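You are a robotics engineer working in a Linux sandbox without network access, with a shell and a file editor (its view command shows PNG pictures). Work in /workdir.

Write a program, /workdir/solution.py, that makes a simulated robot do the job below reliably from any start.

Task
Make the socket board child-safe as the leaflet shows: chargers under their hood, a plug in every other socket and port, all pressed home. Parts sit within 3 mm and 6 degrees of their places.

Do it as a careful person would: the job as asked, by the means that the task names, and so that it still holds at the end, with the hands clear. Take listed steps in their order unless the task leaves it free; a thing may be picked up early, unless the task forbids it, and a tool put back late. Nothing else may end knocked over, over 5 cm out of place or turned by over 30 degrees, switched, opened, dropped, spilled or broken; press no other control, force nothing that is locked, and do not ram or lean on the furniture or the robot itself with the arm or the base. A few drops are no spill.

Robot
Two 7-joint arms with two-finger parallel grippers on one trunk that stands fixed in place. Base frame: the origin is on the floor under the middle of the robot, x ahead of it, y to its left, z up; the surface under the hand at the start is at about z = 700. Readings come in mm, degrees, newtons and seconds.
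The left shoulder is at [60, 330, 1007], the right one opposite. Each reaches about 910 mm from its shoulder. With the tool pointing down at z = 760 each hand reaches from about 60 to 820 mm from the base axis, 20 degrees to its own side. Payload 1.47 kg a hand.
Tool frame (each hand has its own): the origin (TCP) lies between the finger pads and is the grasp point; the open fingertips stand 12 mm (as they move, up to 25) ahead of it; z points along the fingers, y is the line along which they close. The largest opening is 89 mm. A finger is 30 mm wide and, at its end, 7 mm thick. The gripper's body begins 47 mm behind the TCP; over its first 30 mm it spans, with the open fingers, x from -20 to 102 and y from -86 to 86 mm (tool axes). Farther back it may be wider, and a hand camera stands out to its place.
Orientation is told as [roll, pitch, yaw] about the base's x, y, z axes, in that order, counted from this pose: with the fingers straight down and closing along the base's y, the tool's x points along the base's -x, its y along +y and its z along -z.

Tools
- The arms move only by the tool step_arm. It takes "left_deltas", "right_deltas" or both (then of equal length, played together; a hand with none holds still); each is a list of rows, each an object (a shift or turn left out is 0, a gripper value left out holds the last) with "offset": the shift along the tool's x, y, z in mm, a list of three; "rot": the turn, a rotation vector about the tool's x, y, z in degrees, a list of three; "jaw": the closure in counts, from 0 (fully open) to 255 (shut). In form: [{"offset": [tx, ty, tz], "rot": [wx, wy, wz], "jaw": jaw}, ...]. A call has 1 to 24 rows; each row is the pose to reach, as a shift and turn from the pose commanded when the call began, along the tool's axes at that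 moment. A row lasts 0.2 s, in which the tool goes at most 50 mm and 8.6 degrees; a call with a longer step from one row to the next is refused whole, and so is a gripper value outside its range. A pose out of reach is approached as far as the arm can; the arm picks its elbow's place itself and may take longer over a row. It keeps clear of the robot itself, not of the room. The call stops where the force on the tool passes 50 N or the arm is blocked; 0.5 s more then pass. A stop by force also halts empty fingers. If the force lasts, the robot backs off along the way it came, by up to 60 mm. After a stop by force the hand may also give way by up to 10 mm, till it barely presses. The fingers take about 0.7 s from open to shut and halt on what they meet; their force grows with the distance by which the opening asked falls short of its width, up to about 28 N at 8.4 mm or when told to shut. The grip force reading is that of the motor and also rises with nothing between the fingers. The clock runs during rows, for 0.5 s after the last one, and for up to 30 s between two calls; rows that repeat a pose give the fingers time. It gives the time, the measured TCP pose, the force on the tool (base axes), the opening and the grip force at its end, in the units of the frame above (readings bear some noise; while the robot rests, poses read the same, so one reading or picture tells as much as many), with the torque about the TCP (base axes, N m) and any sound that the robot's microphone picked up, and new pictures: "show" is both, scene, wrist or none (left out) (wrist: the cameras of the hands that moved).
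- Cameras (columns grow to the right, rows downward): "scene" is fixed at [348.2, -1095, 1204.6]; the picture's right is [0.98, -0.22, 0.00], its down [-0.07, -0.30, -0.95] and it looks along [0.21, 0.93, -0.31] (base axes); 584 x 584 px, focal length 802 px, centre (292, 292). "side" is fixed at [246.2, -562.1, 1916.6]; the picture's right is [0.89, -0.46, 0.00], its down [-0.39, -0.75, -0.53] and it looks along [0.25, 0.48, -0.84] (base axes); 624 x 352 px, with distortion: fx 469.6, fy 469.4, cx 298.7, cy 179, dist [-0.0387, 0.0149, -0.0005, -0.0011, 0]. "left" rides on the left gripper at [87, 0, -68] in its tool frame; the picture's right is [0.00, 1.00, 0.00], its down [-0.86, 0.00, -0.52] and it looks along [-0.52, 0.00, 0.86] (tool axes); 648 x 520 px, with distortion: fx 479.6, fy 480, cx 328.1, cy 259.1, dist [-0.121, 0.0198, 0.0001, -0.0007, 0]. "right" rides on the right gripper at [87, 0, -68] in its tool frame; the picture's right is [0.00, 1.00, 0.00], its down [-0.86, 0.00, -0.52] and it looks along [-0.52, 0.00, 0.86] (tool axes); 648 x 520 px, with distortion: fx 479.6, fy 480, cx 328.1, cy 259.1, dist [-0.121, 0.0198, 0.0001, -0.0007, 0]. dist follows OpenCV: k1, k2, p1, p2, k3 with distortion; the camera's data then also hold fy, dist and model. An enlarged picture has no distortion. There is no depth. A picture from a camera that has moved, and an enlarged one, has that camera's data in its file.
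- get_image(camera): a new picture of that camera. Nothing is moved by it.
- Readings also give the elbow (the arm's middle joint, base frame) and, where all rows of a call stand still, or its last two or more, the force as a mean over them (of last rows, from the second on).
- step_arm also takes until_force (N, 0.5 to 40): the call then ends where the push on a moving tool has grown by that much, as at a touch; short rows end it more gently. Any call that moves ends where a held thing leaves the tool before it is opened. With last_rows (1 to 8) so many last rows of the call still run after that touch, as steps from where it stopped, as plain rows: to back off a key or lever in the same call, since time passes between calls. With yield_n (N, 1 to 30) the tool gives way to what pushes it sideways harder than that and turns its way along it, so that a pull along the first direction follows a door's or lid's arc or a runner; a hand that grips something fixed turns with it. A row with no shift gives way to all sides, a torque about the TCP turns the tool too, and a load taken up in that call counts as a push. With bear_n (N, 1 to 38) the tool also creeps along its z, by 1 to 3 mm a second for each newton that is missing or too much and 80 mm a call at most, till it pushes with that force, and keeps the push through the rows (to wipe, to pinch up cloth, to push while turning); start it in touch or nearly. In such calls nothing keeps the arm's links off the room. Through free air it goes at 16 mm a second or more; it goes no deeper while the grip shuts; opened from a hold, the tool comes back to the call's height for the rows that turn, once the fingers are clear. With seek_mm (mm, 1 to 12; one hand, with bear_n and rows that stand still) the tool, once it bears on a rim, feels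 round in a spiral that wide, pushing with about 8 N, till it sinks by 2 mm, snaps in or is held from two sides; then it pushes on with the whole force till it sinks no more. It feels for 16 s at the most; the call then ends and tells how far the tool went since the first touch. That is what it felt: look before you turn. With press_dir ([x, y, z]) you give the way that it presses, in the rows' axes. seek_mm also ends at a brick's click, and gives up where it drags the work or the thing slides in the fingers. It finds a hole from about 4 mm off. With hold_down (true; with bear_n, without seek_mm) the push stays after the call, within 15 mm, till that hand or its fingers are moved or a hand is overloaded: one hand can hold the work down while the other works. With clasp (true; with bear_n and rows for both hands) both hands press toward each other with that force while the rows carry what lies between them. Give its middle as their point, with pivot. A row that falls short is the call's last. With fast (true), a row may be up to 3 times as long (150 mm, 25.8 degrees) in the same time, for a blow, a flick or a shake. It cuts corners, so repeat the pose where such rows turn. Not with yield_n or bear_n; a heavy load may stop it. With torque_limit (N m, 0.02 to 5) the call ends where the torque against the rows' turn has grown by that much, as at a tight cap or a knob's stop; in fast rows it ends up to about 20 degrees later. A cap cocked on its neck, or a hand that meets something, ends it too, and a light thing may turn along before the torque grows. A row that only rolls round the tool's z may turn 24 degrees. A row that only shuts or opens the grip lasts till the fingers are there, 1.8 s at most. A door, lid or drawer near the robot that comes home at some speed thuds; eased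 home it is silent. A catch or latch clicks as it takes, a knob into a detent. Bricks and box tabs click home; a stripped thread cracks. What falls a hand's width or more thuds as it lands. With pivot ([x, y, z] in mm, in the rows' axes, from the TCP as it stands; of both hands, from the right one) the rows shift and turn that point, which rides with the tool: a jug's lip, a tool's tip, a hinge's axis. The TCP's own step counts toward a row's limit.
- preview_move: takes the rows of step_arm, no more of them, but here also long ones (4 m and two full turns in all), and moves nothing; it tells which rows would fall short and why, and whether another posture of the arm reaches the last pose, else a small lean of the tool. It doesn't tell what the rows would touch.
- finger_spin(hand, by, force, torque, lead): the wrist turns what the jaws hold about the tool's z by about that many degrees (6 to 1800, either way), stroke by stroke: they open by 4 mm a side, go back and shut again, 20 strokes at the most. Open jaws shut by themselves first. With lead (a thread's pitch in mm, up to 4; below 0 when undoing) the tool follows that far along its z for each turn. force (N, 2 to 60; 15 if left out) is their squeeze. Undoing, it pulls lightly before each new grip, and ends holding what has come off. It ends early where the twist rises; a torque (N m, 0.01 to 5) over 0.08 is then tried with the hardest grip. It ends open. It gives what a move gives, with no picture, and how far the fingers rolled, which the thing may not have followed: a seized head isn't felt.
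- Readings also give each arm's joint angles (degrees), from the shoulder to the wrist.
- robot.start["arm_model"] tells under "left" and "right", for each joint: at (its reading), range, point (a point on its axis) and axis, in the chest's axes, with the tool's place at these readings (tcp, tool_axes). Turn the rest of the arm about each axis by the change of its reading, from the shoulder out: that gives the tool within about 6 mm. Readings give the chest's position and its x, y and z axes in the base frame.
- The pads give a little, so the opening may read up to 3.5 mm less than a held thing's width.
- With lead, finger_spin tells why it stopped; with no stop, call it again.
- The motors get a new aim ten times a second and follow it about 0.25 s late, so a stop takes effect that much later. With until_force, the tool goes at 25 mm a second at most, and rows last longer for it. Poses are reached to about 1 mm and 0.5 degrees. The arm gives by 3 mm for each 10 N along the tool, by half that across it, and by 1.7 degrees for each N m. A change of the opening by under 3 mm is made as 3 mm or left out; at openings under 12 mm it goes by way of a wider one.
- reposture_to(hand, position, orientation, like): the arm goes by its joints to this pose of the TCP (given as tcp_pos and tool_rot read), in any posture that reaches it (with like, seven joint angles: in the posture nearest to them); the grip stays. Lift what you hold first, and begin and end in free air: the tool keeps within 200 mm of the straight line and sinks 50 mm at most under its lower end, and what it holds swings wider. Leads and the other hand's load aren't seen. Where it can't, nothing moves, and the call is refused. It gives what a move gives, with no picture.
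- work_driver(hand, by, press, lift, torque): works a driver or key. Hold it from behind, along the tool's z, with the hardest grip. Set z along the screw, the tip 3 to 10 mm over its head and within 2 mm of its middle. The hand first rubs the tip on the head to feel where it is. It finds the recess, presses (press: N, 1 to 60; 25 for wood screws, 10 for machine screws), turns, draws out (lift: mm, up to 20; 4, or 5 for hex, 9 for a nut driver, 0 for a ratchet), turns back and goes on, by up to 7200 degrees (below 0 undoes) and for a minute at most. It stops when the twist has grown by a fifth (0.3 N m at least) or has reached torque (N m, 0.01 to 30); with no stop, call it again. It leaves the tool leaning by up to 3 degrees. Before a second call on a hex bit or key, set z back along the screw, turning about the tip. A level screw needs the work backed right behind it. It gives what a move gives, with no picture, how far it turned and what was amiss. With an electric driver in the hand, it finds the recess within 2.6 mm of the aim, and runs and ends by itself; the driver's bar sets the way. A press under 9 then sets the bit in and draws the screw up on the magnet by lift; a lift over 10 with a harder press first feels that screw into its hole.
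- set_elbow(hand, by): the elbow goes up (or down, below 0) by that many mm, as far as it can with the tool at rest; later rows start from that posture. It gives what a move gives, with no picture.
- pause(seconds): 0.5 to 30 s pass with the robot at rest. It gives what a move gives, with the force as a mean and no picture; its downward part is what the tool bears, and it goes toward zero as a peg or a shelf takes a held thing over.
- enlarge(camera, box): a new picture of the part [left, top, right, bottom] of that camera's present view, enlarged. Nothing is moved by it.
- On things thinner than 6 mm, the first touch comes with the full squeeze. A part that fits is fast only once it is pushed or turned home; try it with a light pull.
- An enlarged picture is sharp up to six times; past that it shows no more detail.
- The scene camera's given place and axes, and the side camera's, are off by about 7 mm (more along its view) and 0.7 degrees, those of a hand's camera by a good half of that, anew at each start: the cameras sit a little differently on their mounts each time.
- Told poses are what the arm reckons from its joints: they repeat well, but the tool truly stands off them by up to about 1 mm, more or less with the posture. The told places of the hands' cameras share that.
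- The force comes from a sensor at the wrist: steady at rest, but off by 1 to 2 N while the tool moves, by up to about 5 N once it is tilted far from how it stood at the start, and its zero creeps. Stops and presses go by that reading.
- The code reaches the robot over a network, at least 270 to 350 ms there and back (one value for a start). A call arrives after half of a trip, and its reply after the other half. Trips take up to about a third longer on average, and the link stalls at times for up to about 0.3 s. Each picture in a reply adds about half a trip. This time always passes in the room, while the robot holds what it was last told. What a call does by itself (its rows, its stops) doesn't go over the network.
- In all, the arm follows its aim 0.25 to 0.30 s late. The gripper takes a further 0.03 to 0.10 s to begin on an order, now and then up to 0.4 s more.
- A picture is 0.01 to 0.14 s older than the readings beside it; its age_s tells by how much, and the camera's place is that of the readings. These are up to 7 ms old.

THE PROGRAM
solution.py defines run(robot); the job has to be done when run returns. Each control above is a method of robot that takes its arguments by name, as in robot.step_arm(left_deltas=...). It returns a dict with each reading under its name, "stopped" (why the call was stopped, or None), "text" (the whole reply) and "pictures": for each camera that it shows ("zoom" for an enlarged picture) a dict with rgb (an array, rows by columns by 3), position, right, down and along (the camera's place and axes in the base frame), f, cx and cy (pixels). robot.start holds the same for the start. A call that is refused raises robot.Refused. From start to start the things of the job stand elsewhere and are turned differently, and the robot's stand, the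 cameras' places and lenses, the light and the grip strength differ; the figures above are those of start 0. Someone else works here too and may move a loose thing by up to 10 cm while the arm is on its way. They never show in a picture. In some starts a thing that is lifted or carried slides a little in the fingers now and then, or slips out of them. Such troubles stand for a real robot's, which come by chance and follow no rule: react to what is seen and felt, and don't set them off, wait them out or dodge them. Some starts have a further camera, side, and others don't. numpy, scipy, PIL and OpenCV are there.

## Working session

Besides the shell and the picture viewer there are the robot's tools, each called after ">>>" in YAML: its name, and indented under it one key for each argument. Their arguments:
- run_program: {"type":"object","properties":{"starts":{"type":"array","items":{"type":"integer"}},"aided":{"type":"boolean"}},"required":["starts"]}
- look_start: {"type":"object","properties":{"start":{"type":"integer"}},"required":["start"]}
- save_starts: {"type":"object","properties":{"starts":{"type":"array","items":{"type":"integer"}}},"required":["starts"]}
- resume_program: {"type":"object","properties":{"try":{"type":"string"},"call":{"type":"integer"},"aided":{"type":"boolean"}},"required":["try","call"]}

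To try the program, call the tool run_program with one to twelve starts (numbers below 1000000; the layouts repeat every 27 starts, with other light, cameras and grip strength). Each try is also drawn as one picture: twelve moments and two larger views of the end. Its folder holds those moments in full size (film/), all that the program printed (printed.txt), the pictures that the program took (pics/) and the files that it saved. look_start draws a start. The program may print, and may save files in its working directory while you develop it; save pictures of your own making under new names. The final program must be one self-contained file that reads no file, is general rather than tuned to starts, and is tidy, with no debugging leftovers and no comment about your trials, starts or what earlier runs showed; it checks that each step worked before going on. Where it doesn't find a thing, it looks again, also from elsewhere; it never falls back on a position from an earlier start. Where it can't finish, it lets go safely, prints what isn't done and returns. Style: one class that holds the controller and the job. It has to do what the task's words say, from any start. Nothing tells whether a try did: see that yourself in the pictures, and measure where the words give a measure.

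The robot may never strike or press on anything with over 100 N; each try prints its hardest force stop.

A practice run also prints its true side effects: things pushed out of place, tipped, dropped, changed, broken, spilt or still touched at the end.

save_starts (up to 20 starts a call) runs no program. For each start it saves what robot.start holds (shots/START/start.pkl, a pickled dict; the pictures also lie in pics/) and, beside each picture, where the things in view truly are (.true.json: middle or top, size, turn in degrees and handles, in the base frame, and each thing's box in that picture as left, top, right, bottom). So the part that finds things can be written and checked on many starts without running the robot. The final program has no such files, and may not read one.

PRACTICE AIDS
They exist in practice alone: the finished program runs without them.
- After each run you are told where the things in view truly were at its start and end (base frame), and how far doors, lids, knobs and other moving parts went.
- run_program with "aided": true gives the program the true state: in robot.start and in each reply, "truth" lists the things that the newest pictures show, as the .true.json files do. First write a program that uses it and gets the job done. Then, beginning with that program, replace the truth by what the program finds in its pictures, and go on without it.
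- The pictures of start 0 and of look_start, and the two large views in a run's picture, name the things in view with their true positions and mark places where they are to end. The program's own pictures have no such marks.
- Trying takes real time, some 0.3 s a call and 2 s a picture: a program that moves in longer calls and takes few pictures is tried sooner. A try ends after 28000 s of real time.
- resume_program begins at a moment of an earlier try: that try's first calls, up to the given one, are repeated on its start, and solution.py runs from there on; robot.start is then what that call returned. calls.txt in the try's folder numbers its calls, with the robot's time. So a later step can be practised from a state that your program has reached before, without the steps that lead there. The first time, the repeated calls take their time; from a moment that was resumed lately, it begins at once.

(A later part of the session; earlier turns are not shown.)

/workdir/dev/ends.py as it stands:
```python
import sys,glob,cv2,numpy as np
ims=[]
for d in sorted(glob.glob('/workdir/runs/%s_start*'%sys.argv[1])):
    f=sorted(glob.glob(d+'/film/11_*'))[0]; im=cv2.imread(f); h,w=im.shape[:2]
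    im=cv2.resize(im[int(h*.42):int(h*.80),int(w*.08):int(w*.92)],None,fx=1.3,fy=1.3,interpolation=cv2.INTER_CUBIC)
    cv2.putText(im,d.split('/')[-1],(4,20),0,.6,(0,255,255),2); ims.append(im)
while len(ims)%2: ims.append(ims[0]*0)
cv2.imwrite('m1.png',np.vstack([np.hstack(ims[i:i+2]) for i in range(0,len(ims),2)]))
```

```bash
cd /workdir && cat dev/build.py && cat src/a_geometry.py src/b_shapes.py
```

```text
import sys,glob
src=''.join(open(f).read() for f in sorted(glob.glob('/workdir/src/*.py')))
open('/workdir/dev/sol.py','w').write(src)
resume=[a for a in sys.argv[1:] if a.endswith('.pkl')]
for h in [a for a in sys.argv[1:] if not a.endswith('.pkl')]: src+='\n\n'+open('/workdir/dev/hook_%s.py'%h).read()
if resume: src=src.replace('RESUME = None','RESUME = %r'%('/workdir/'+resume[0]))
open('/workdir/solution.py','w').write(src)
print(len(src.splitlines()),'lines')
"""Makes the socket board child-safe: safety plugs, port plugs, chargers, then the hood.

Lengths are in mm, forces in N; poses are 4 x 4 matrices in the base frame unless named otherwise.
"""
import itertools
from functools import lru_cache
from types import SimpleNamespace

import cv2
import numpy as np
from scipy.ndimage import maximum_filter1d
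from scipy.optimize import least_squares
from scipy.spatial import ConvexHull
from scipy.spatial.transform import Rotation, Slerp

# ---------------------------------------------------------------- poses

UP = np.array([0.0, 0.0, 1.0])
FINGERS_DOWN = np.diag([-1.0, 1.0, -1.0])


def unit(v):
    return v / (np.linalg.norm(v, axis=-1, keepdims=True) + 1e-12)


def wrap(degrees):
    return (degrees + 180.0) % 360.0 - 180.0


def turn(rotvec):
    """Rotation matrices of rotation vectors given in degrees."""
    return Rotation.from_rotvec(np.array(rotvec, float), degrees=True).as_matrix()


def rotvec_of(rotation):
    return Rotation.from_matrix(rotation).as_rotvec(degrees=True)


def about(axis, degrees):
    """Rotation matrices about the coordinate axis with this index."""
    angle = np.radians(degrees)
    i, j = (axis + 1) % 3, (axis + 2) % 3
    out = np.zeros(np.shape(angle) + (3, 3))
    out[..., axis, axis] = 1.0
    out[..., i, i] = out[..., j, j] = np.cos(angle)
    out[..., j, i] = np.sin(angle)
    out[..., i, j] = -np.sin(angle)
    return out


def pose(position=(0, 0, 0), rotation=np.eye(3)):
    position = np.asarray(position, float)
    out = np.zeros(np.broadcast_shapes(position.shape[:-1], rotation.shape[:-2]) + (4, 4))
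    out[..., :3, :3], out[..., :3, 3], out[..., 3, 3] = rotation, position, 1.0
    return out


def inverse(frame):
    rotation = np.swapaxes(frame[..., :3, :3], -1, -2)
    return pose(-np.einsum("...ij,...j->...i", rotation, frame[..., :3, 3]), rotation)


def apply(frame, points):
    """Points (n, 3) carried by one pose, or by each of many."""
    return np.asarray(points, float) @ np.swapaxes(frame[..., :3, :3], -1, -2) + frame[..., None, :3, 3]


def shifted(frame, offset):
    out = frame.copy()
    out[..., :3, 3] += offset
    return out


def apart(a, b):
    """Distance and angle between two poses."""
    return np.linalg.norm(a[:3, 3] - b[:3, 3]), np.linalg.norm(rotvec_of(a[:3, :3].T @ b[:3, :3]))


def angle_between(a, b):
    return np.degrees(np.arccos(np.clip(np.sum(unit(a) * unit(b), -1), -1.0, 1.0)))


def swing(start, end):
    """Rotation vector of the shortest turn from one direction to another."""
    axis = np.cross(start, end)
    if np.linalg.norm(axis) < 1e-9:
        axis = np.cross(start, [1.0, 0.0, 0.0])
    return unit(axis) * angle_between(start, end)


def lattice(*axes):
    return np.stack(np.meshgrid(*axes, indexing="ij"), -1).reshape(-1, len(axes)).astype(float)


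# ---------------------------------------------------------------- the arm

UPPER_ARM = np.array([52.5, 0.0, 293.0])
FOREARM = np.array([-77.5, 0.0, 342.5])
WRIST_TO_TCP = np.array([-76.0, 0.0, 246.8])
FLANGE = np.diag([-1.0, -1.0, 1.0])
EASY_STRETCH, FULL_STRETCH, AWKWARD = 615.0, 646.5, 7.0


def arm_of(start, hand):
    """Shoulder, joint signs and joint ranges of one arm."""
    model = start["arm_model"][hand]
    side = np.sign(model["axis"][0][2])
    return SimpleNamespace(shoulder=np.add(start["chest position"], model["point"][0]),
                           signs=np.array([side, 1, side, 1, side, 1, side]), ranges=np.array(model["range"]))


def stretch(arm, tools):
    """Least distance from shoulder to wrist that these tool poses need."""
    axis = tools[..., :3, 2]
    flange = tools[..., :3, 3] - WRIST_TO_TCP[2] * axis - arm.shoulder
    along = np.sum(flange * axis, -1)
    across = np.sqrt(np.maximum(np.sum(flange * flange, -1) - along ** 2, 0.0))
    return np.hypot(across + WRIST_TO_TCP[0], along)


def posture(arm, tool):
    """The easiest elbow-up joint angles for a tool pose and their cost, or None if there are none."""
    q7 = np.arange(-168.0, 169.0, 3.0)
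    hand = tool[:3, :3] @ FLANGE @ about(2, -q7)
    wrist = tool[:3, 3] - hand @ WRIST_TO_TCP - arm.shoulder
    span = np.linalg.norm(wrist, axis=1)
    upper, fore = np.linalg.norm(UPPER_ARM), np.linalg.norm(FOREARM)
    bend = np.arccos(np.clip((span ** 2 - upper ** 2 - fore ** 2) / (2 * upper * fore), -1, 1))
    q4 = np.degrees(bend) + angle_between(UPPER_ARM, FOREARM)
    in_forearm = about(1, -q4) @ UPPER_ARM + FOREARM
    in_hand = np.einsum("nji,nj->ni", hand, wrist)
    ratio = in_forearm[:, 2] / np.hypot(in_hand[:, 0], in_hand[:, 2])
    best = None
    for wrist_side, shoulder_side in itertools.product((1, -1), repeat=2):
        q6 = wrap(np.degrees(wrist_side * np.arccos(np.clip(ratio, -1, 1))
                             - np.arctan2(in_hand[:, 0], in_hand[:, 2])))
        bent = np.einsum("nij,nj->ni", about(1, q6), in_hand)
        q5 = wrap(np.degrees(np.arctan2(0.0, in_forearm[:, 0]) - np.arctan2(bent[:, 1], bent[:, 0])))
        top = hand @ about(1, -q6) @ about(2, -q5) @ about(1, -q4)
        q1 = np.degrees(np.arctan2(shoulder_side * top[:, 1, 2], shoulder_side * top[:, 0, 2]))
        q2 = shoulder_side * np.degrees(np.arccos(np.clip(top[:, 2, 2], -1, 1)))
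        q3 = np.degrees(np.arctan2(shoulder_side * top[:, 2, 1], -shoulder_side * top[:, 2, 0]))
        joints = np.stack([q1, q2, q3, q4, q5, q6, q7], 1) * arm.signs
        free = ((joints > arm.ranges[:, 0] + 5) & (joints < arm.ranges[:, 1] - 5)).all(1)
        normal = top[:, :, 1]
        lean = angle_between(normal, np.cross(UP, wrist))
        cost = ((lean / 30) ** 2 + (q5 / 70) ** 2 + (q3 / 120) ** 2 + (np.maximum(abs(q7) - 145, 0) / 15) ** 2
                + np.maximum(span - EASY_STRETCH, 0) / 10 + np.maximum(q6 - 120, 0) / 15 + AWKWARD * (q6 < 12))
        cost[~free | (span > FULL_STRETCH) | (abs(ratio) > 1) | (lean > 50) | (abs(q5) > 105) | (q6 < -25)] = np.inf
        i = np.argmin(cost)
        if np.isfinite(cost[i]) and (best is None or cost[i] < best.cost):
            best = SimpleNamespace(joints=joints[i], cost=cost[i], lean=lean[i])
    return best


def elbow_lean(arm, joints):
    """How far the plane of the arm leans from the upright at these joint angles."""
    q1, q2, q3, q4 = (joints * arm.signs)[:4]
    top = about(2, q1) @ about(1, q2) @ about(2, q3)
    return angle_between(top[:, 1], np.cross(UP, top @ (UPPER_ARM + about(1, q4) @ FOREARM)))


def lean_and_spin(rotation):
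    """A tool's orientation as a lean from straight down, after a spin about the vertical."""
    lean = swing(-UP, rotation[:, 2])
    upright = turn(-lean) @ rotation @ FINGERS_DOWN
    return lean, np.degrees(np.arctan2(upright[1, 0], upright[0, 0]))


def tool_rotation(lean, spin):
    return turn(lean) @ about(2, spin) @ FINGERS_DOWN


# ---------------------------------------------------------------- the gripper

FULL_GAP = 88.8
FINGER_HALF, FINGER_THICK, PAD_LENGTH = 15.3, 7.0, 38.0
CAMERA_MOUNT = pose([87.0, 0.0, -68.0], about(1, -31.14) @ about(2, 90.0))


def tip_reach(gap):
    """How far the fingertips stand ahead of the TCP."""
    return np.sqrt(55.0 ** 2 - (gap / 2 - 8.5) ** 2) - 29.6


def finger_boxes(gap):
    """Opposite corners of the pads, their backs and the knuckles, in the tool frame."""
    tip, inner = tip_reach(gap), gap / 2
    one = np.array([[[-FINGER_HALF, inner, tip - 40], [FINGER_HALF, inner + FINGER_THICK, tip]],
                    [[-8.5, inner + FINGER_THICK, tip - 40], [8.5, inner + 14, tip - 8.5]],
                    [[-14.0, inner + 1, tip - 62], [14.0, inner + 21, tip - 40]]])
    return np.concatenate([one, one * [1, -1, 1]])


def box_corners(low, high):
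    return lattice(*zip(low, high))


def box_edges(low, high, step):
    """Points along the edges of a box."""
    ticks = [np.linspace(a, b, int(np.ceil(abs(b - a) / step)) + 1) for a, b in zip(low, high)]
    points = lattice(*ticks)
    return points[(np.isclose(points, low) | np.isclose(points, high)).sum(1) >= 2]


@lru_cache(maxsize=None)
def finger_points(gap):
    """Outline of the front ends of both fingers."""
    boxes = finger_boxes(gap)[[0, 1, 3, 4]]
    return np.vstack([box_edges(*box, 7.7 if i % 2 else 5.2) for i, box in enumerate(boxes)])


@lru_cache(maxsize=None)
def body_points(gap):
    """Outline of the knuckles, the gripper's body, its camera and the wrist."""
    tip, inner = tip_reach(gap), gap / 2
    knuckles = [box_edges(*box, 15.0) for box in finger_boxes(gap)[[2, 5]]]
    links = lattice([-7, 7], [-0.39 * gap - 52, 0.39 * gap + 52], [tip - 66, tip - 82])
    housing = [box_edges([-25, -51, -60], [25, 51, -46], 17.0), box_edges([-37, -48, -153], [37, 48, -125], 30.0),
               box_edges([-57, -18, -119], [-30, 18, -82], 13.0)]
    camera = apply(CAMERA_MOUNT, box_edges([-20, -15, -27], [20, 15, 0], 14.0))
    rings = [apply(pose([0, 0, z], about(2, np.arange(0, 360, 45))), [[40, 0, 0]])[:, 0] for z in (-180, -230, -285)]
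    return np.vstack(knuckles + [links, [[0, inner + 33, tip - 55], [0, -inner - 33, tip - 55]]]
                     + housing + [camera] + rings)


# ---------------------------------------------------------------- the things of the job

def block(size, centre, corner=0.0, edge=0.0):
    """A convex piece: a box with rounded upright corners and rounded rims."""
    half = np.array(size) / 2
    points = []
    for quarter, arc, rim, side in lattice(range(4), np.linspace(0, 90, 5), (0, 45, 90), (-1, 1)):
        heading, rim = np.radians(quarter * 90 + arc), np.radians(rim)
        middle = np.radians(quarter * 90 + 45)
        flat = np.sign([np.cos(middle), np.sin(middle)]) * (half[:2] - corner)
        flat += (corner - edge + edge * np.cos(rim)) * np.array([np.cos(heading), np.sin(heading)])
        points.append([*flat, side * (half[2] - edge + edge * np.sin(rim))])
    return SimpleNamespace(frame=pose(centre), half=half, round=corner, edge=edge, pin=False,
                           points=np.unique(np.round(points, 4), axis=0) + centre)


def blade(size, x, y, yaw=0.0, taper=(0.35, 0.8, 2.0)):
    """A convex piece: a flat pin with a tapered tip that hangs under the seating plane."""
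    half = np.array(size) / 2
    frame = pose([x, y, -half[2]], about(2, yaw))
    shank = box_corners(-half + [0, 0, taper[2]], half)
    tip = box_corners(-half + [taper[0], taper[1], 0], half * [1, 1, -1] - [taper[0], taper[1], 0])
    return SimpleNamespace(frame=frame, half=half, pin=True, points=apply(frame, np.vstack([shank, tip])))


def rectangle(x, y, z, width, height, corner, step=4.0):
    """Points and outward normals along the straight sides of a level, rounded rectangle."""
    half, points, normals = (width / 2, height / 2), [], []
    for axis, sign in itertools.product((0, 1), (-1, 1)):
        run = half[1 - axis] - corner
        for along in np.linspace(-run, run, max(3, int(2 * run / step) + 1)):
            point, normal = np.array([x, y, z], float), np.zeros(3)
            point[axis] += sign * half[axis]
            point[1 - axis] += along
            normal[axis] = sign
            points.append(point)
            normals.append(normal)
    return np.array(points), np.array(normals)


def resting_ways(pieces, middle):
    """The ways a part can lie on a level surface: its rotation, its height and how far it may rock."""
    points = np.vstack([piece.points for piece in pieces])
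    ways = []
    for plane in np.unique(np.round(ConvexHull(points).equations, 3), axis=0):
        rotation = turn(swing(unit(plane[:3]), -UP))
        placed = (points - middle) @ rotation.T
        depth = -placed[:, 2].min()
        feet = cv2.convexHull(placed[placed[:, 2] < 0.25 - depth, :2].astype(np.float32))
        margin = cv2.pointPolygonTest(feet, (0.0, 0.0), True) if len(feet) > 2 else -1.0
        if margin > 1.0:
            ways.append(SimpleNamespace(rotation=rotation, height=depth - (rotation @ middle)[2],
                                        rock=np.degrees(np.arctan2(margin, depth)), depth=depth))
    kept = []
    for way in sorted(ways, key=lambda way: (round(way.depth, 1), -way.rock)):
        if all(angle_between(way.rotation[2], other.rotation[2]) > 12 for other in kept):
            kept.append(way)
    return kept


def part(name, pieces, seats, grips, entry, press, mark=None, outlet=None):
    """A kind of part. Its frame lies where it meets the board, with z up when it is seated.

    grips lists (piece, closing axis, whether it can be pressed home so); entry is the height at which it
    begins to engage, press the force that seats it. A keyed plug has a mark; a charger has an outlet and bare pins.
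    """
    volumes = [np.prod(piece.half) for piece in pieces]
    middle = np.average([piece.frame[:3, 3] for piece in pieces], axis=0, weights=volumes)
    points = np.vstack([piece.points for piece in pieces])
    return SimpleNamespace(name=name, pieces=pieces, seats=[pose(seat) for seat in seats], grips=grips, entry=entry,
                           press=press, mark=mark, outlet=outlet, middle=middle, points=points,
                           shadow=ConvexHull(points).area / 4.4,
                           coloured=[piece for piece in pieces if not (outlet and piece.pin)],
                           radius=np.linalg.norm(points - middle, axis=1).max(), top=points[:, 2].max(),
                           twins=[pose()] if mark is not None else [pose(), pose(rotation=about(2, 180))],
                           ways=resting_ways(pieces, middle))


def bare_body(kind):
    """A kind as it shows when its pins are hidden in the board."""
    return SimpleNamespace(**{**vars(kind), "coloured": [piece for piece in kind.pieces if not piece.pin]})


def middle_of(kind, frame):
    return apply(frame, kind.middle[None])[..., 0, :]


def placed(kind, rotation, middle):
    """The pose of a part that has this rotation and its middle here."""
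    return pose(middle - rotation @ kind.middle, rotation)


def turn_between(kind, a, b):
    """The angle between two poses of a part, whichever of its like ends is taken."""
    return min(apart(a @ twin, b)[1] for twin in kind.twins)


STRIP_Y, STRIP_SIZE, BOARD_HEIGHT, PAD_HEIGHT, CHANNEL_DEPTH = 44.0, (399.0, 56.0), 41.5, 8.0, 29.5
HOOD_WALL = 3.0

THREE_PIN = part(
    "three-pin plug",
    [block((24, 12, 14), (0, 0, 10), 2.0, 2.0), block((36, 36, 3), (0, 0, 1.5), 6.0, 1.0),
     blade((1.5, 6.3, 17), 0, 6.1), blade((1.5, 6.3, 17), -6.8, -6.15, -30), blade((1.5, 6.3, 17), 6.8, -6.15, 30)],
    seats=[(-160 + 56 * i, STRIP_Y, 0) for i in range(6)],
    grips=[(0, 1, True), (0, 0, True), (1, 0, False), (1, 1, False)], entry=17.0, press=35.0,
    mark=np.array([[-4.0, 9.0, 3.1], [4.0, 9.0, 3.1], [0.0, 16.0, 3.1]]))
TWO_PIN = part(
    "two-pin plug",
    [block((20, 12, 14), (0, 0, 10), 2.0, 2.0), block((30, 22, 3), (0, 0, 1.5), 6.0, 1.0),
     blade((1.5, 6.3, 16), -6.3, 0), blade((1.5, 6.3, 16), 6.3, 0)],
    seats=[(-40 + 42 * i, -STRIP_Y, 0) for i in range(3)],
    grips=[(0, 1, True), (0, 0, True), (1, 0, False), (1, 1, False)], entry=16.0, press=35.0)
PORT_PLUG = part(
    "port plug",
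    [block((13, 18, 15), (0, 0, 7.5), 2.0, 2.0), blade((4.5, 12, 9), 0, 0, taper=(0.5, 0.5, 1.0))],
    seats=[(88 + 30 * i, -STRIP_Y, 0) for i in range(4)],
    grips=[(0, 1, True), (0, 0, True), (0, 2, False)], entry=9.0, press=28.0)
CHARGER = part(
    "charger",
    [block((28, 34, 40), (0, 0, 20), 4.0, 4.0), blade((1.5, 6.3, 16), -6.3, 0), blade((1.5, 6.3, 16), 6.3, 0)],
    seats=[(-170 + 39 * i, -STRIP_Y, PAD_HEIGHT) for i in range(3)],
    grips=[(0, 1, True), (0, 0, True)], entry=16.0, press=35.0, outlet=rectangle(0, 0, 40, 12.1, 5.2, 1.0, 1.4))
HOOD = part(
    "hood",
    [block((44, 14, 16), (0, 0, 64.6), 3.0, 3.0), block((131, 51, 56.6), (0, 0, 28.3), 0.5, 0.5)],
    seats=[(-132, -STRIP_Y, 0)],
    grips=[(0, 1, True), (0, 0, True), (1, 1, True), (1, 2, False)], entry=PAD_HEIGHT, press=35.0)
LEAFLET_ORDER = (THREE_PIN, TWO_PIN, PORT_PLUG, CHARGER, HOOD)

# The two strips, the chargers' pad, the switch, the base, the mains plug and the two runs of its cord.
BOARD_PIECES = [block((*STRIP_SIZE, 30), (0, STRIP_Y, -15)), block((*STRIP_SIZE, 30), (0, -STRIP_Y, -15)),
                block((123, 43, PAD_HEIGHT), (-132, -STRIP_Y, PAD_HEIGHT / 2)), block((24, 26, 8), (172, STRIP_Y, 4)),
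                block((432, 202, 12), (1, 11, -CHANNEL_DEPTH - 6)), block((50, 34, 30), (-122, 92, -15)),
                block((320, 36, 8), (55, 90, -25)), block((14, 150, 14), (208, 31, -20))]


def board_lines():
    """The printed outlines round the sockets (dark or light lines) and the strips' rims (shade 0)."""
    printed = [(THREE_PIN, 39.7, 39.7, 8, -1), (TWO_PIN, 32.3, 26.7, 6, -1), (PORT_PLUG, 15.2, 22.8, 4, -1),
               (CHARGER, 32.2, 35.8, 7, 1)]
    runs = [(*rectangle(*seat[:3, 3], width, height, corner), shade)
            for kind, width, height, corner, shade in printed for seat in kind.seats]
    runs += [(*rectangle(0, y, 0, *STRIP_SIZE, 4, 7.0), 0) for y in (STRIP_Y, -STRIP_Y)]
    return SimpleNamespace(points=np.vstack([run[0] for run in runs]), normals=np.vstack([run[1] for run in runs]),
                           shade=np.concatenate([np.full(len(run[0]), run[2]) for run in runs]))


BOARD_LINES = board_lines()
LEAFLET_WIDTH, LEAFLET_SLOPE = 425.0, np.array([150.0, 0.0, 265.0])
TABLE_LEVEL, MAT_HEIGHT, RACK_HEIGHT, RAIL_WIDTH = 700.0, 15.0, 20.0, 12.0
CELL, MAP_CORNER, MAP_SIZE = 2.0, np.array([50.0, -900.0]), np.array([1300.0, 1800.0])
```

>>> run_program:
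  starts: [49,50,51,52,53,62]

```text
start 49: the program ran to its end; ended at 1230 s after 736 calls; force stops 0; side effects: none; picture: runs/029_start49/film.png
truly, at the start (base frame, mm): socket board middle [564.0, -69.0, 740.0], turned 136.0 degrees; wall charger middle [536.0, 305.0, 747.0], turned -90.0 degrees; wall charger middle [600.0, 305.0, 747.0], turned -90.0 degrees; wall charger middle [664.0, 305.0, 747.0], turned -90.0 degrees; three-pin safety plug middle [533.0, 208.0, 735.0], turned -90.0 degrees; three-pin safety plug middle [590.0, 208.0, 735.0], turned -90.0 degrees; three-pin safety plug middle [731.0, 296.0, 732.0], turned 99.0 degrees; three-pin safety plug middle [704.0, 208.0, 735.0], turned -90.0 degrees; three-pin safety plug middle [696.0, 363.0, 732.0], turned -19.0 degrees; three-pin safety plug middle [839.0, 256.0, 731.0], turned -118.0 degrees; two-pin safety plug middle [550.0, -345.0, 735.0], turned -90.0 degrees; two-pin safety plug middle [605.0, -345.0, 735.0], turned -90.0 degrees; two-pin safety plug middle [660.0, -345.0, 735.0], turned -90.0 degrees; port plug middle [541.0, -420.0, 738.0], turned -90.0 degrees; port plug middle [587.0, -420.0, 738.0], turned -90.0 degrees; port plug middle [633.0, -420.0, 738.0], turned -90.0 degrees
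truly, at the end (base frame, mm): socket board middle [562.0, -69.0, 740.0], turned 136.0 degrees; wall charger middle [668.0, -92.0, 777.0], turned -44.0 degrees; wall charger middle [696.0, -120.0, 777.0], turned 137.0 degrees; wall charger middle [724.0, -147.0, 777.0], turned -44.0 degrees; three-pin safety plug middle [575.0, -125.0, 757.0], turned 136.0 degrees; three-pin safety plug middle [534.0, -86.0, 757.0], turned 136.0 degrees; three-pin safety plug middle [454.0, -9.0, 757.0], turned 136.0 degrees; three-pin safety plug middle [615.0, -164.0, 757.0], turned 136.0 degrees; three-pin safety plug middle [494.0, -47.0, 757.0], turned 136.0 degrees; three-pin safety plug middle [655.0, -203.0, 757.0], turned 136.0 degrees; two-pin safety plug middle [630.0, -56.0, 758.0], turned 136.0 degrees; two-pin safety plug middle [600.0, -27.0, 757.0], turned 136.0 degrees; two-pin safety plug middle [569.0, 2.0, 758.0], turned 136.0 degrees; port plug middle [538.0, 33.0, 760.0], turned -44.0 degrees; port plug middle [495.0, 74.0, 760.0], turned -44.0 degrees; port plug middle [516.0, 53.0, 760.0], turned 136.0 degrees
Setback: the fingers did not close on the three-pin plug as planned.
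Setback: the fingers met something on the way to the three-pin plug.
All parts are seated.
time 1230.0 calls 737

start 50: the program ran to its end; ended at 1431 s after 856 calls; force stops 0; side effects: none; picture: runs/029_start50/film.png
truly, at the start (base frame, mm): socket board middle [578.0, -1.0, 739.0], turned 8.0 degrees; wall charger middle [536.0, 355.0, 747.0], turned -90.0 degrees; wall charger middle [600.0, 355.0, 747.0], turned -90.0 degrees; wall charger middle [664.0, 355.0, 747.0], turned -90.0 degrees; three-pin safety plug middle [570.0, 452.0, 717.0], turned 94.0 degrees; three-pin safety plug middle [844.0, 111.0, 732.0], turned 168.0 degrees; three-pin safety plug middle [588.0, 166.0, 732.0], turned -157.0 degrees; three-pin safety plug middle [905.0, 241.0, 732.0], turned 149.0 degrees; three-pin safety plug middle [594.0, 295.0, 733.0], turned 179.0 degrees; three-pin safety plug middle [807.0, 363.0, 732.0], turned 32.0 degrees; two-pin safety plug middle [550.0, -295.0, 735.0], turned -90.0 degrees; two-pin safety plug middle [605.0, -295.0, 735.0], turned -90.0 degrees; two-pin safety plug middle [660.0, -295.0, 735.0], turned -90.0 degrees; port plug middle [541.0, -370.0, 738.0], turned -90.0 degrees; port plug middle [587.0, -370.0, 738.0], turned -90.0 degrees; port plug middle [633.0, -370.0, 738.0], turned -90.0 degrees
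truly, at the end (base frame, mm): socket board middle [571.0, 2.0, 739.0], turned 8.0 degrees; wall charger middle [487.0, -67.0, 776.0], turned -172.0 degrees; wall charger middle [449.0, -72.0, 775.0], turned 9.0 degrees; wall charger middle [410.0, -77.0, 775.0], turned 8.0 degrees; three-pin safety plug middle [685.0, 51.0, 757.0], turned 8.0 degrees; three-pin safety plug middle [463.0, 19.0, 755.0], turned 8.0 degrees; three-pin safety plug middle [630.0, 43.0, 756.0], turned 8.0 degrees; three-pin safety plug middle [408.0, 12.0, 755.0], turned 8.0 degrees; three-pin safety plug middle [574.0, 35.0, 756.0], turned 8.0 degrees; three-pin safety plug middle [519.0, 27.0, 755.0], turned 8.0 degrees; two-pin safety plug middle [622.0, -47.0, 757.0], turned 8.0 degrees; two-pin safety plug middle [580.0, -53.0, 756.0], turned -172.0 degrees; two-pin safety plug middle [539.0, -59.0, 756.0], turned -172.0 degrees; port plug middle [695.0, -37.0, 760.0], turned 8.0 degrees; port plug middle [725.0, -33.0, 760.0], turned -172.0 degrees; port plug middle [755.0, -28.0, 760.0], turned 9.0 degrees
Setback: the move was stopped: stopped in row 3 (left hand): the held thing left the tool; the commanded pose is now the measured one.
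Setback: the move was stopped: stopped in row 12 (right hand): the held thing left the tool; the commanded pose is now the measured one.
All parts are seated.
time 1430.3 calls 857

start 51: the program ran to its end; ended at 1374 s after 851 calls; force stops 0; side effects: none; picture: runs/029_start51/film.png
truly, at the start (base frame, mm): socket board middle [603.0, 17.0, 739.0], turned 169.0 degrees; wall charger middle [536.0, 405.0, 747.0], turned -90.0 degrees; wall charger middle [600.0, 405.0, 747.0], turned -90.0 degrees; wall charger middle [664.0, 405.0, 747.0], turned -90.0 degrees; three-pin safety plug middle [526.0, 214.0, 732.0], turned -18.0 degrees; three-pin safety plug middle [640.0, 499.0, 717.0], turned 75.0 degrees; three-pin safety plug middle [815.0, 422.0, 732.0], turned 29.0 degrees; three-pin safety plug middle [747.0, 447.0, 732.0], turned -23.0 degrees; three-pin safety plug middle [902.0, 338.0, 732.0], turned 143.0 degrees; three-pin safety plug middle [831.0, 203.0, 732.0], turned 64.0 degrees; two-pin safety plug middle [550.0, -245.0, 735.0], turned -90.0 degrees; two-pin safety plug middle [605.0, -245.0, 735.0], turned -90.0 degrees; two-pin safety plug middle [660.0, -245.0, 735.0], turned -90.0 degrees; port plug middle [541.0, -320.0, 738.0], turned -90.0 degrees; port plug middle [587.0, -320.0, 738.0], turned -90.0 degrees; port plug middle [633.0, -320.0, 738.0], turned -90.0 degrees
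truly, at the end (base frame, mm): socket board middle [601.0, 17.0, 739.0], turned 170.0 degrees; wall charger middle [778.0, 42.0, 777.0], turned 170.0 degrees; wall charger middle [739.0, 49.0, 777.0], turned 170.0 degrees; wall charger middle [701.0, 56.0, 777.0], turned 170.0 degrees; three-pin safety plug middle [642.0, -23.0, 756.0], turned 170.0 degrees; three-pin safety plug middle [697.0, -33.0, 757.0], turned 170.0 degrees; three-pin safety plug middle [477.0, 7.0, 755.0], turned 170.0 degrees; three-pin safety plug middle [587.0, -13.0, 756.0], turned 170.0 degrees; three-pin safety plug middle [752.0, -43.0, 757.0], turned 170.0 degrees; three-pin safety plug middle [532.0, -3.0, 755.0], turned 170.0 degrees; two-pin safety plug middle [650.0, 65.0, 757.0], turned 170.0 degrees; two-pin safety plug middle [609.0, 72.0, 756.0], turned -10.0 degrees; two-pin safety plug middle [567.0, 80.0, 756.0], turned -10.0 degrees; port plug middle [524.0, 88.0, 758.0], turned 170.0 degrees; port plug middle [465.0, 98.0, 758.0], turned -11.0 degrees; port plug middle [494.0, 93.0, 758.0], turned -11.0 degrees
Setback: the three-pin plug is not seen where it was.
Setback: the three-pin plug is not where it was.
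Setback: the move was stopped: stopped in row 13 (right hand): the held thing left the tool; the commanded pose is now the measured one.
Setback: the charger is not where it was.
Setback: the charger is not where it was.
Setback: the charger is not where it was.
All parts are seated.
time 1374.3 calls 852

start 52: the program ran to its end; ended at 1079 s after 706 calls; force stops 0; side effects: none; picture: runs/029_start52/film.png
truly, at the start (base frame, mm): socket board middle [534.0, 39.0, 739.0], turned 30.0 degrees; wall charger middle [536.0, 455.0, 747.0], turned -90.0 degrees; wall charger middle [600.0, 455.0, 747.0], turned -90.0 degrees; wall charger middle [664.0, 455.0, 747.0], turned -90.0 degrees; three-pin safety plug middle [533.0, 358.0, 735.0], turned -90.0 degrees; three-pin safety plug middle [644.0, 515.0, 732.0], turned -15.0 degrees; three-pin safety plug middle [604.0, 583.0, 716.0], turned 69.0 degrees; three-pin safety plug middle [798.0, 273.0, 732.0], turned 16.0 degrees; three-pin safety plug middle [689.0, 588.0, 717.0], turned -54.0 degrees; three-pin safety plug middle [599.0, 359.0, 735.0], turned 63.0 degrees; two-pin safety plug middle [550.0, -195.0, 735.0], turned -90.0 degrees; two-pin safety plug middle [605.0, -195.0, 735.0], turned -90.0 degrees; two-pin safety plug middle [660.0, -195.0, 735.0], turned -90.0 degrees; port plug middle [541.0, -270.0, 738.0], turned -90.0 degrees; port plug middle [587.0, -270.0, 738.0], turned -90.0 degrees; port plug middle [633.0, -270.0, 738.0], turned -90.0 degrees
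truly, at the end (base frame, mm): socket board middle [528.0, 40.0, 739.0], turned 29.0 degrees; wall charger middle [474.0, -53.0, 775.0], turned -151.0 degrees; wall charger middle [440.0, -72.0, 775.0], turned 29.0 degrees; wall charger middle [405.0, -91.0, 775.0], turned 29.0 degrees; three-pin safety plug middle [617.0, 126.0, 757.0], turned 29.0 degrees; three-pin safety plug middle [470.0, 45.0, 755.0], turned 29.0 degrees; three-pin safety plug middle [519.0, 72.0, 756.0], turned 29.0 degrees; three-pin safety plug middle [372.0, -9.0, 754.0], turned 29.0 degrees; three-pin safety plug middle [421.0, 18.0, 754.0], turned 29.0 degrees; three-pin safety plug middle [568.0, 99.0, 756.0], turned 29.0 degrees; two-pin safety plug middle [593.0, 13.0, 757.0], turned -151.0 degrees; two-pin safety plug middle [556.0, -8.0, 756.0], turned -151.0 degrees; two-pin safety plug middle [520.0, -28.0, 756.0], turned -151.0 degrees; port plug middle [632.0, 34.0, 760.0], turned 28.0 degrees; port plug middle [658.0, 49.0, 760.0], turned -150.0 degrees; port plug middle [684.0, 63.0, 760.0], turned -152.0 degrees
All parts are seated.
time 1079.0 calls 707

start 53: the program ran to its end; ended at 1068 s after 660 calls; force stops 0; side effects: none; picture: runs/029_start53/film.png
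truly, at the start (base frame, mm): socket board middle [559.0, -77.0, 739.0], turned -174.0 degrees; wall charger middle [536.0, 305.0, 747.0], turned -90.0 degrees; wall charger middle [600.0, 305.0, 747.0], turned -90.0 degrees; wall charger middle [664.0, 305.0, 747.0], turned -90.0 degrees; three-pin safety plug middle [541.0, 107.0, 732.0], turned -82.0 degrees; three-pin safety plug middle [806.0, 97.0, 732.0], turned -137.0 degrees; three-pin safety plug middle [846.0, 263.0, 732.0], turned -35.0 degrees; three-pin safety plug middle [655.0, 369.0, 732.0], turned 76.0 degrees; three-pin safety plug middle [600.0, 396.0, 717.0], turned -88.0 degrees; three-pin safety plug middle [882.0, 193.0, 732.0], turned 131.0 degrees; two-pin safety plug middle [550.0, -345.0, 735.0], turned -90.0 degrees; two-pin safety plug middle [605.0, -345.0, 735.0], turned -90.0 degrees; two-pin safety plug middle [660.0, -345.0, 735.0], turned -90.0 degrees; port plug middle [541.0, -420.0, 738.0], turned -90.0 degrees; port plug middle [587.0, -420.0, 738.0], turned -90.0 degrees; port plug middle [633.0, -420.0, 738.0], turned -90.0 degrees
truly, at the end (base frame, mm): socket board middle [555.0, -75.0, 739.0], turned -175.0 degrees; wall charger middle [680.0, -8.0, 777.0], turned -175.0 degrees; wall charger middle [719.0, -4.0, 777.0], turned 7.0 degrees; wall charger middle [641.0, -11.0, 776.0], turned 5.0 degrees; three-pin safety plug middle [717.0, -93.0, 757.0], turned -175.0 degrees; three-pin safety plug middle [550.0, -108.0, 756.0], turned -175.0 degrees; three-pin safety plug middle [494.0, -113.0, 755.0], turned -175.0 degrees; three-pin safety plug middle [605.0, -103.0, 756.0], turned -175.0 degrees; three-pin safety plug middle [661.0, -98.0, 756.0], turned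 -175.0 degrees; three-pin safety plug middle [438.0, -118.0, 755.0], turned -175.0 degrees; two-pin safety plug middle [590.0, -16.0, 756.0], turned 5.0 degrees; two-pin safety plug middle [548.0, -20.0, 756.0], turned 5.0 degrees; two-pin safety plug middle [506.0, -23.0, 756.0], turned 5.0 degrees; port plug middle [462.0, -27.0, 758.0], turned -174.0 degrees; port plug middle [432.0, -30.0, 758.0], turned 5.0 degrees; port plug middle [372.0, -35.0, 757.0], turned 6.0 degrees
All parts are seated.
time 1068.1 calls 661

start 62: the program ran to its end; ended at 1308 s after 830 calls; force stops 0; side effects: none; picture: runs/029_start62/film.png
truly, at the start (base frame, mm): socket board middle [585.0, -61.0, 740.0], turned -101.0 degrees; wall charger middle [536.0, 305.0, 747.0], turned -90.0 degrees; wall charger middle [600.0, 305.0, 747.0], turned -90.0 degrees; wall charger middle [664.0, 305.0, 747.0], turned -90.0 degrees; three-pin safety plug middle [533.0, 208.0, 735.0], turned -90.0 degrees; three-pin safety plug middle [880.0, 272.0, 732.0], turned -36.0 degrees; three-pin safety plug middle [677.0, 389.0, 717.0], turned 109.0 degrees; three-pin safety plug middle [756.0, 207.0, 735.0], turned -150.0 degrees; three-pin safety plug middle [564.0, 396.0, 717.0], turned 4.0 degrees; three-pin safety plug middle [789.0, 53.0, 732.0], turned 68.0 degrees; two-pin safety plug middle [550.0, -345.0, 735.0], turned -90.0 degrees; two-pin safety plug middle [605.0, -345.0, 735.0], turned -90.0 degrees; two-pin safety plug middle [660.0, -345.0, 735.0], turned -90.0 degrees; port plug middle [541.0, -420.0, 738.0], turned -90.0 degrees; port plug middle [587.0, -420.0, 738.0], turned -90.0 degrees; port plug middle [633.0, -420.0, 738.0], turned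 -90.0 degrees
truly, at the end (base frame, mm): socket board middle [581.0, -62.0, 740.0], turned -102.0 degrees; wall charger middle [561.0, 116.0, 777.0], turned -102.0 degrees; wall charger middle [545.0, 39.0, 777.0], turned -102.0 degrees; wall charger middle [553.0, 77.0, 777.0], turned 79.0 degrees; three-pin safety plug middle [645.0, 88.0, 757.0], turned -102.0 degrees; three-pin safety plug middle [611.0, -77.0, 757.0], turned -102.0 degrees; three-pin safety plug middle [634.0, 33.0, 757.0], turned -102.0 degrees; three-pin safety plug middle [623.0, -22.0, 757.0], turned -102.0 degrees; three-pin safety plug middle [588.0, -186.0, 757.0], turned -102.0 degrees; three-pin safety plug middle [600.0, -131.0, 757.0], turned -102.0 degrees; two-pin safety plug middle [535.0, -12.0, 758.0], turned -102.0 degrees; two-pin safety plug middle [526.0, -53.0, 757.0], turned 79.0 degrees; two-pin safety plug middle [517.0, -94.0, 757.0], turned -102.0 degrees; port plug middle [509.0, -137.0, 760.0], turned -101.0 degrees; port plug middle [490.0, -225.0, 760.0], turned -101.0 degrees; port plug middle [496.0, -196.0, 760.0], turned -102.0 degrees
Setback: the three-pin plug is not seen where it was.
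Setback: the three-pin plug is not where it was.
Setback: no free seat can be reached with the port plug held so.
All parts are seated.
time 1308.2 calls 831
```

```bash
cd /workdir/dev && python ends.py 029 && python sm.py 029 2>&1 | tail -120
```

```text
221 three i.81/t60 L:w36,p97,sk-20>N !!@235 the fingers did not close on the three-pin plug as planned!! 
235 three i.91/t60 L:w12,p90,sk-20>N !!@252 the fingers met something on the way to the three-pin plug!! 
252 three i.91/t60 L:w42,p107>R i.97/t59 R:w12,p90>N i.94/t43 R:w12,p15>0 snap S1.0/.00 
339 two-p i.85/t1 R:w12,p0>0 snap S0.9/.00 
372 two-p i.95/t1 R:w12,p0>1 snap S0.9/.00 
405 two-p i.94/t1 R:w12,p0>2 bl snap S1.0/.00 
440 port i.71/t3 R:w13,p0>0 seek snap S-1.1/.00 
471 port i.85/t4 R:w13,p0>2 seek snap S-1.1/.99 
502 port i.86/t4 R:w18,p0>1 h.99(1,0|-4)@515 snap S-0.8/.00 
534 port i.89/t3 R:w18,p0>3 snap S-0.7/.00 
570 charg i.84/t1 L:w34,p15>2 snap S-1.5/.93 
605 charg i.82/t1 L:w34,p23>1 snap S-2.0/.94 
641 charg i.85/t1 L:w34,p30>0 h.86(-2,3|2)@654 h.00(2,-3|-2)@658 snap S-2.6/.80 
675 hood i.79/t105 R:w56,p90>N i.81/t90 R:w14,p38>0 snap S-0.0/.00
# 029_start50
L63431 
52 three i.99/t1 L:w12,p0>5 snap S0.8/.00 
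87 three i.92/t1 L:w12,p0>4 snap S0.6/.00 
123 three i.95/t9 L:w24,p8>3 STOP@140(hand): the held thing left the tool; the c) !!@140 the move was stopped: stopped in row 3 (left hand): the held thing left the tool; the commanded pose is now the measured one!! L43431 
162 three i.90/t113 L:w36,p90>N i.87/t60 L:w12,p8>3 snap S0.6/.00 
218 three i.99/t1 L:w12,p15>2 h.00(-1,5|-3)@237 snap S0.9/.00 
251 three i.98/t1 L:w12,p30>1 seek snap S0.8/.00 
287 three i.98/t1 L:w12,p45>0 snap S0.7/.00 
324 two-p i.94/t1 R:w12,p0>2 STOP@340(t hand): the held thing left the tool; the) !!@340 the move was stopped: stopped in row 12 (right hand): the held thing left the tool; the commanded pose is now the measured one!! L03431 
361 two-p i.72/t110 L:w30,p157>N i.97/t179 L:w22,p150>N i.83/t109 L:w22,p83>N i.88/t62 R:w12,p8>2 snap S0.4/.00 
469 two-p i.92/t1 R:w12,p0>1 seek snap S0.7/.00 
500 two-p i.93/t1 R:w12,p0>0 snap S0.6/.00 
530 port i.89/t5 R:w13,p8>1 seek snap S-1.0/.00 
562 port i.80/t2 R:w18,p8>2 seek snap S-0.9/.00 
593 port i.85/t5 R:w18,p15>3 h.93(2,-1|3)@606 seek snap S-0.9/.00 
629 port i.82/t4 R:w18,p0>0 h.00(0,0|-5)@642 snap S-0.9/.00 
660 charg i.80/t0 L:w28,p0>2 h.95(-1,6|2)@678 snap S-2.6/.96 
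694 charg i.80/t3 L:w34,p0>1 h.55(2,-0|-2)@707 snap S-0.5/.00 
732 charg i.84/t1 L:w34,p0>0 h.64(0,0|0)@745 snap S-0.8/.99 
767 hood i.89/t90 R:w3,p125>R i.90/t90 R:w56,p90>N i.86/t90 L:w14,p23>0 seek snap S0.8/.97
# 029_start51
L63431 
49 three i.92/t1 L:w24,p0>2 snap S0.3/.00 
85 three i.97/t1 L:w12,p15>1 seek snap S0.9/.00 
125 three i.99/t1 L:w12,p8>3 seek snap S0.3/.00 
162 three i.91/t1 L:w12,p15>4 b0.00 !!@171 the three-pin plug is not seen where it was!! 
171 three i.98/t1 L:w24,p23>4 seek snap S0.8/.00 
204 three i.99/t1 L:w12,p45>0 seek snap S0.5/.00 
241 three i.00/t62 !!@252 the three-pin plug is not where it was!! L13431 
271 three i.99/t43 L:w24,p8>5 seek snap S0.6/.00 
308 two-p i.86/t1 R:w12,p8>0 snap S0.8/.99 
341 two-p i.86/t1 R:w12,p0>1 snap S0.6/.99 
374 two-p i.93/t1 R:w12,p0>2 h.00(-3,2|0)@387 snap S0.6/.00 
406 port i.83/t5 R:w13,p0>0 STOP@421(t hand): the held thing left the tool; the) !!@421 the move was stopped: stopped in row 13 (right hand): the held thing left the tool; the commanded pose is now the measured one!! L00431 
442 port i.77/t87 L:w18,p30>N h.00(-2,1|-6)@455 i.91/t2 L:w13,p0>0 seek snap S0.1/.69 
497 port i.86/t4 R:w13,p0>2 snap S-0.8/.00 
529 port i.82/t2 R:w18,p0>1 snap S-1.4/.00 
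559 port i.79/t5 R:w18,p0>3 h.99(0,-0|4)@572 h.00(-1,4|-0)@579 bl snap S-1.3/.00 
594 charg i.25/t178 i.44/t4 i.34/t5 !!@611 the charger is not where it was!! L00031 
630 charg i.18/t92 !!@637 the charger is not where it was!! L00031 
656 charg i.08/t89 !!@662 the charger is not where it was!! L00031 
681 charg i.82/t1 L:w34,p15>1 seek snap S-1.8/.89 
716 charg i.80/t1 L:w34,p8>2 snap S-1.2/.98 
749 charg i.92/t1 L:w34,p23>0 seek snap S-2.2/.98 
788 hood i.79/t91 R:w56,p90>N i.88/t90 R:w44,p38>0 seek snap S0.9/.91
# 029_start52
L63431 
52 three i.85/t2 L:w12,p0>5 snap S0.7/.00 
86 three i.87/t1 L:w12,p0>4 snap S0.9/.00 
117 three i.97/t131 L:w36,p90>N i.86/t61 L:w24,p8>3 snap S0.7/.99 
173 three i.98/t1 L:w12,p0>2 seek snap S0.8/.00 
206 three i.93/t179 L:w36,p157>N i.92/t113 L:w36,p83>N i.89/t60 L:w12,p8>1 bl T-1 snap S0.7/.00 
290 three i.98/t1 L:w12,p15>0 T-1 T-1 T-1 snap S0.9/.00 
332 two-p i.94/t1 R:w12,p0>2 snap S0.7/.00 
366 two-p i.94/t1 R:w12,p0>1 snap S0.5/.99 
397 two-p i.94/t1 R:w12,p0>0 snap S0.5/.00 
427 port i.87/t3 R:w13,p0>0 snap S-1.0/.00 
458 port i.75/t4 R:w18,p8>1 seek snap S-0.3/.00 
490 port i.86/t4 R:w18,p15>2 snap S-1.2/.98 
522 port i.85/t3 R:w18,p15>3 snap S-1.2/.98 
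554 charg i.80/t1 L:w28,p0>2 snap S-0.9/.92 
590 charg i.66/t1 L:w34,p0>1 snap S-0.7/.91 
625 charg i.88/t1 L:w34,p0>0 T-1 T-2 snap S0.1/.98 
666 hood i.92/t90 R:w44,p23>0 bl bl bl snap S0.8/.89
# 029_start53
L63431 
51 three i.96/t1 R:w12,p8>0 snap S1.4/.00 
85 three i.97/t1 L:w12,p15>1 seek snap S0.6/.00 
121 three i.98/t2 L:w12,p8>2 h.00(1,-1|-4)@138 seek snap S0.8/.00 
155 three i.96/t1 L:w24,p23>3 seek snap S0.7/.00 
189 three i.98/t1 L:w12,p23>4 snap S0.8/.00 
223 three i.97/t1 L:w12,p45>5 snap S0.5/.00 
261 two-p i.87/t1 R:w12,p0>0 snap S0.7/.00 
293 two-p i.82/t1 R:w12,p0>1 snap S0.6/.00 
324 two-p i.84/t1 R:w12,p0>2 snap S0.6/.00 
355 port i.87/t5 R:w13,p0>0 seek snap S0.7/.91 
387 port i.68/t2 R:w18,p0>1 snap S-0.7/.00 
419 port i.85/t5 R:w13,p0>3 snap S-1.1/.00 
452 port i.79/t1 R:w18,p0>2 snap S-1.1/.00 
484 charg i.82/t1 L:w28,p8>1 snap S-1.2/.98 
524 charg i.81/t2 L:w34,p15>0 h.71(-5,2|4)@537 snap S0.2/.58 
560 charg i.85/t1 L:w34,p0>2 seek snap S-0.8/.99 
593 hood i.93/t90 R:w56,p90>N i.87/t90 R:w14,p30>0 snap S1.4/.81
# 029_start62
L63431 
48 three i.84/t2 L:w12,p0>0 snap S0.4/.99 
80 three i.97/t1 L:w12,p0>1 b0.08 !!@89 the three-pin plug is not seen where it was!! 
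89 three i.99/t1 L:w12,p0>1 snap S0.3/.97 
122 three i.84/t3 L:w12,p8>2 h.97(1,-1|-3)@137 snap S0.8/.95 
160 three i.99/t1 R:w12,p38>4 snap S0.8/.99 
197 three i.94/t1 L:w12,p30>3 snap S0.9/.97 
230 three i.00/t115 !!@239 the three-pin plug is not where it was!! L13431 
258 three i.92/t179 L:w36,p150>N i.99/t179 R:w36,p112>N i.90/t112 R:w36,p60>N i.93/t59 R:w12,p8>5 snap S0.2/.00 
357 two-p i.86/t1 R:w12,p0>0 snap S0.6/.99 
389 two-p i.83/t1 R:w12,p0>1 h.00(-3,2|-1)@402 snap S0.6/.00 
422 two-p i.90/t1 R:w12,p0>2 snap S0.3/.99 
455 port i.75/t3 R:w13,p0>0 seek snap S-1.1/.00 
485 port i.77/t5 R:w13,p0>2 h.93(4,-3|-21)@498 !!@498 no free seat can be reached with the port plug held so!! L00331 
523 port i.78/t3 R:w13,p0>2 seek snap S-0.9/.00 
555 port i.83/t6 R:w18,p0>1 h.00(-0,-0|4)@568 h.64(-1,1|0)@572 bl snap S-0.4/.87 
585 port i.77/t2 R:w18,p0>3 snap S-0.6/.99 
618 charg i.77/t1 L:w28,p0>0 snap S-1.1/.99 
652 charg i.86/t1 L:w28,p0>2 snap S-0.9/.95 
683 charg i.83/t1 L:w34,p0>1 snap S-1.7/.64 
716 hood i.84/t90 R:w56,p90>N i.78/t90 R:w56,p90>N i.88/t90 R:w56,p90>N i.81/t90 R:w14,p23>0 snap S0.5/.00
```

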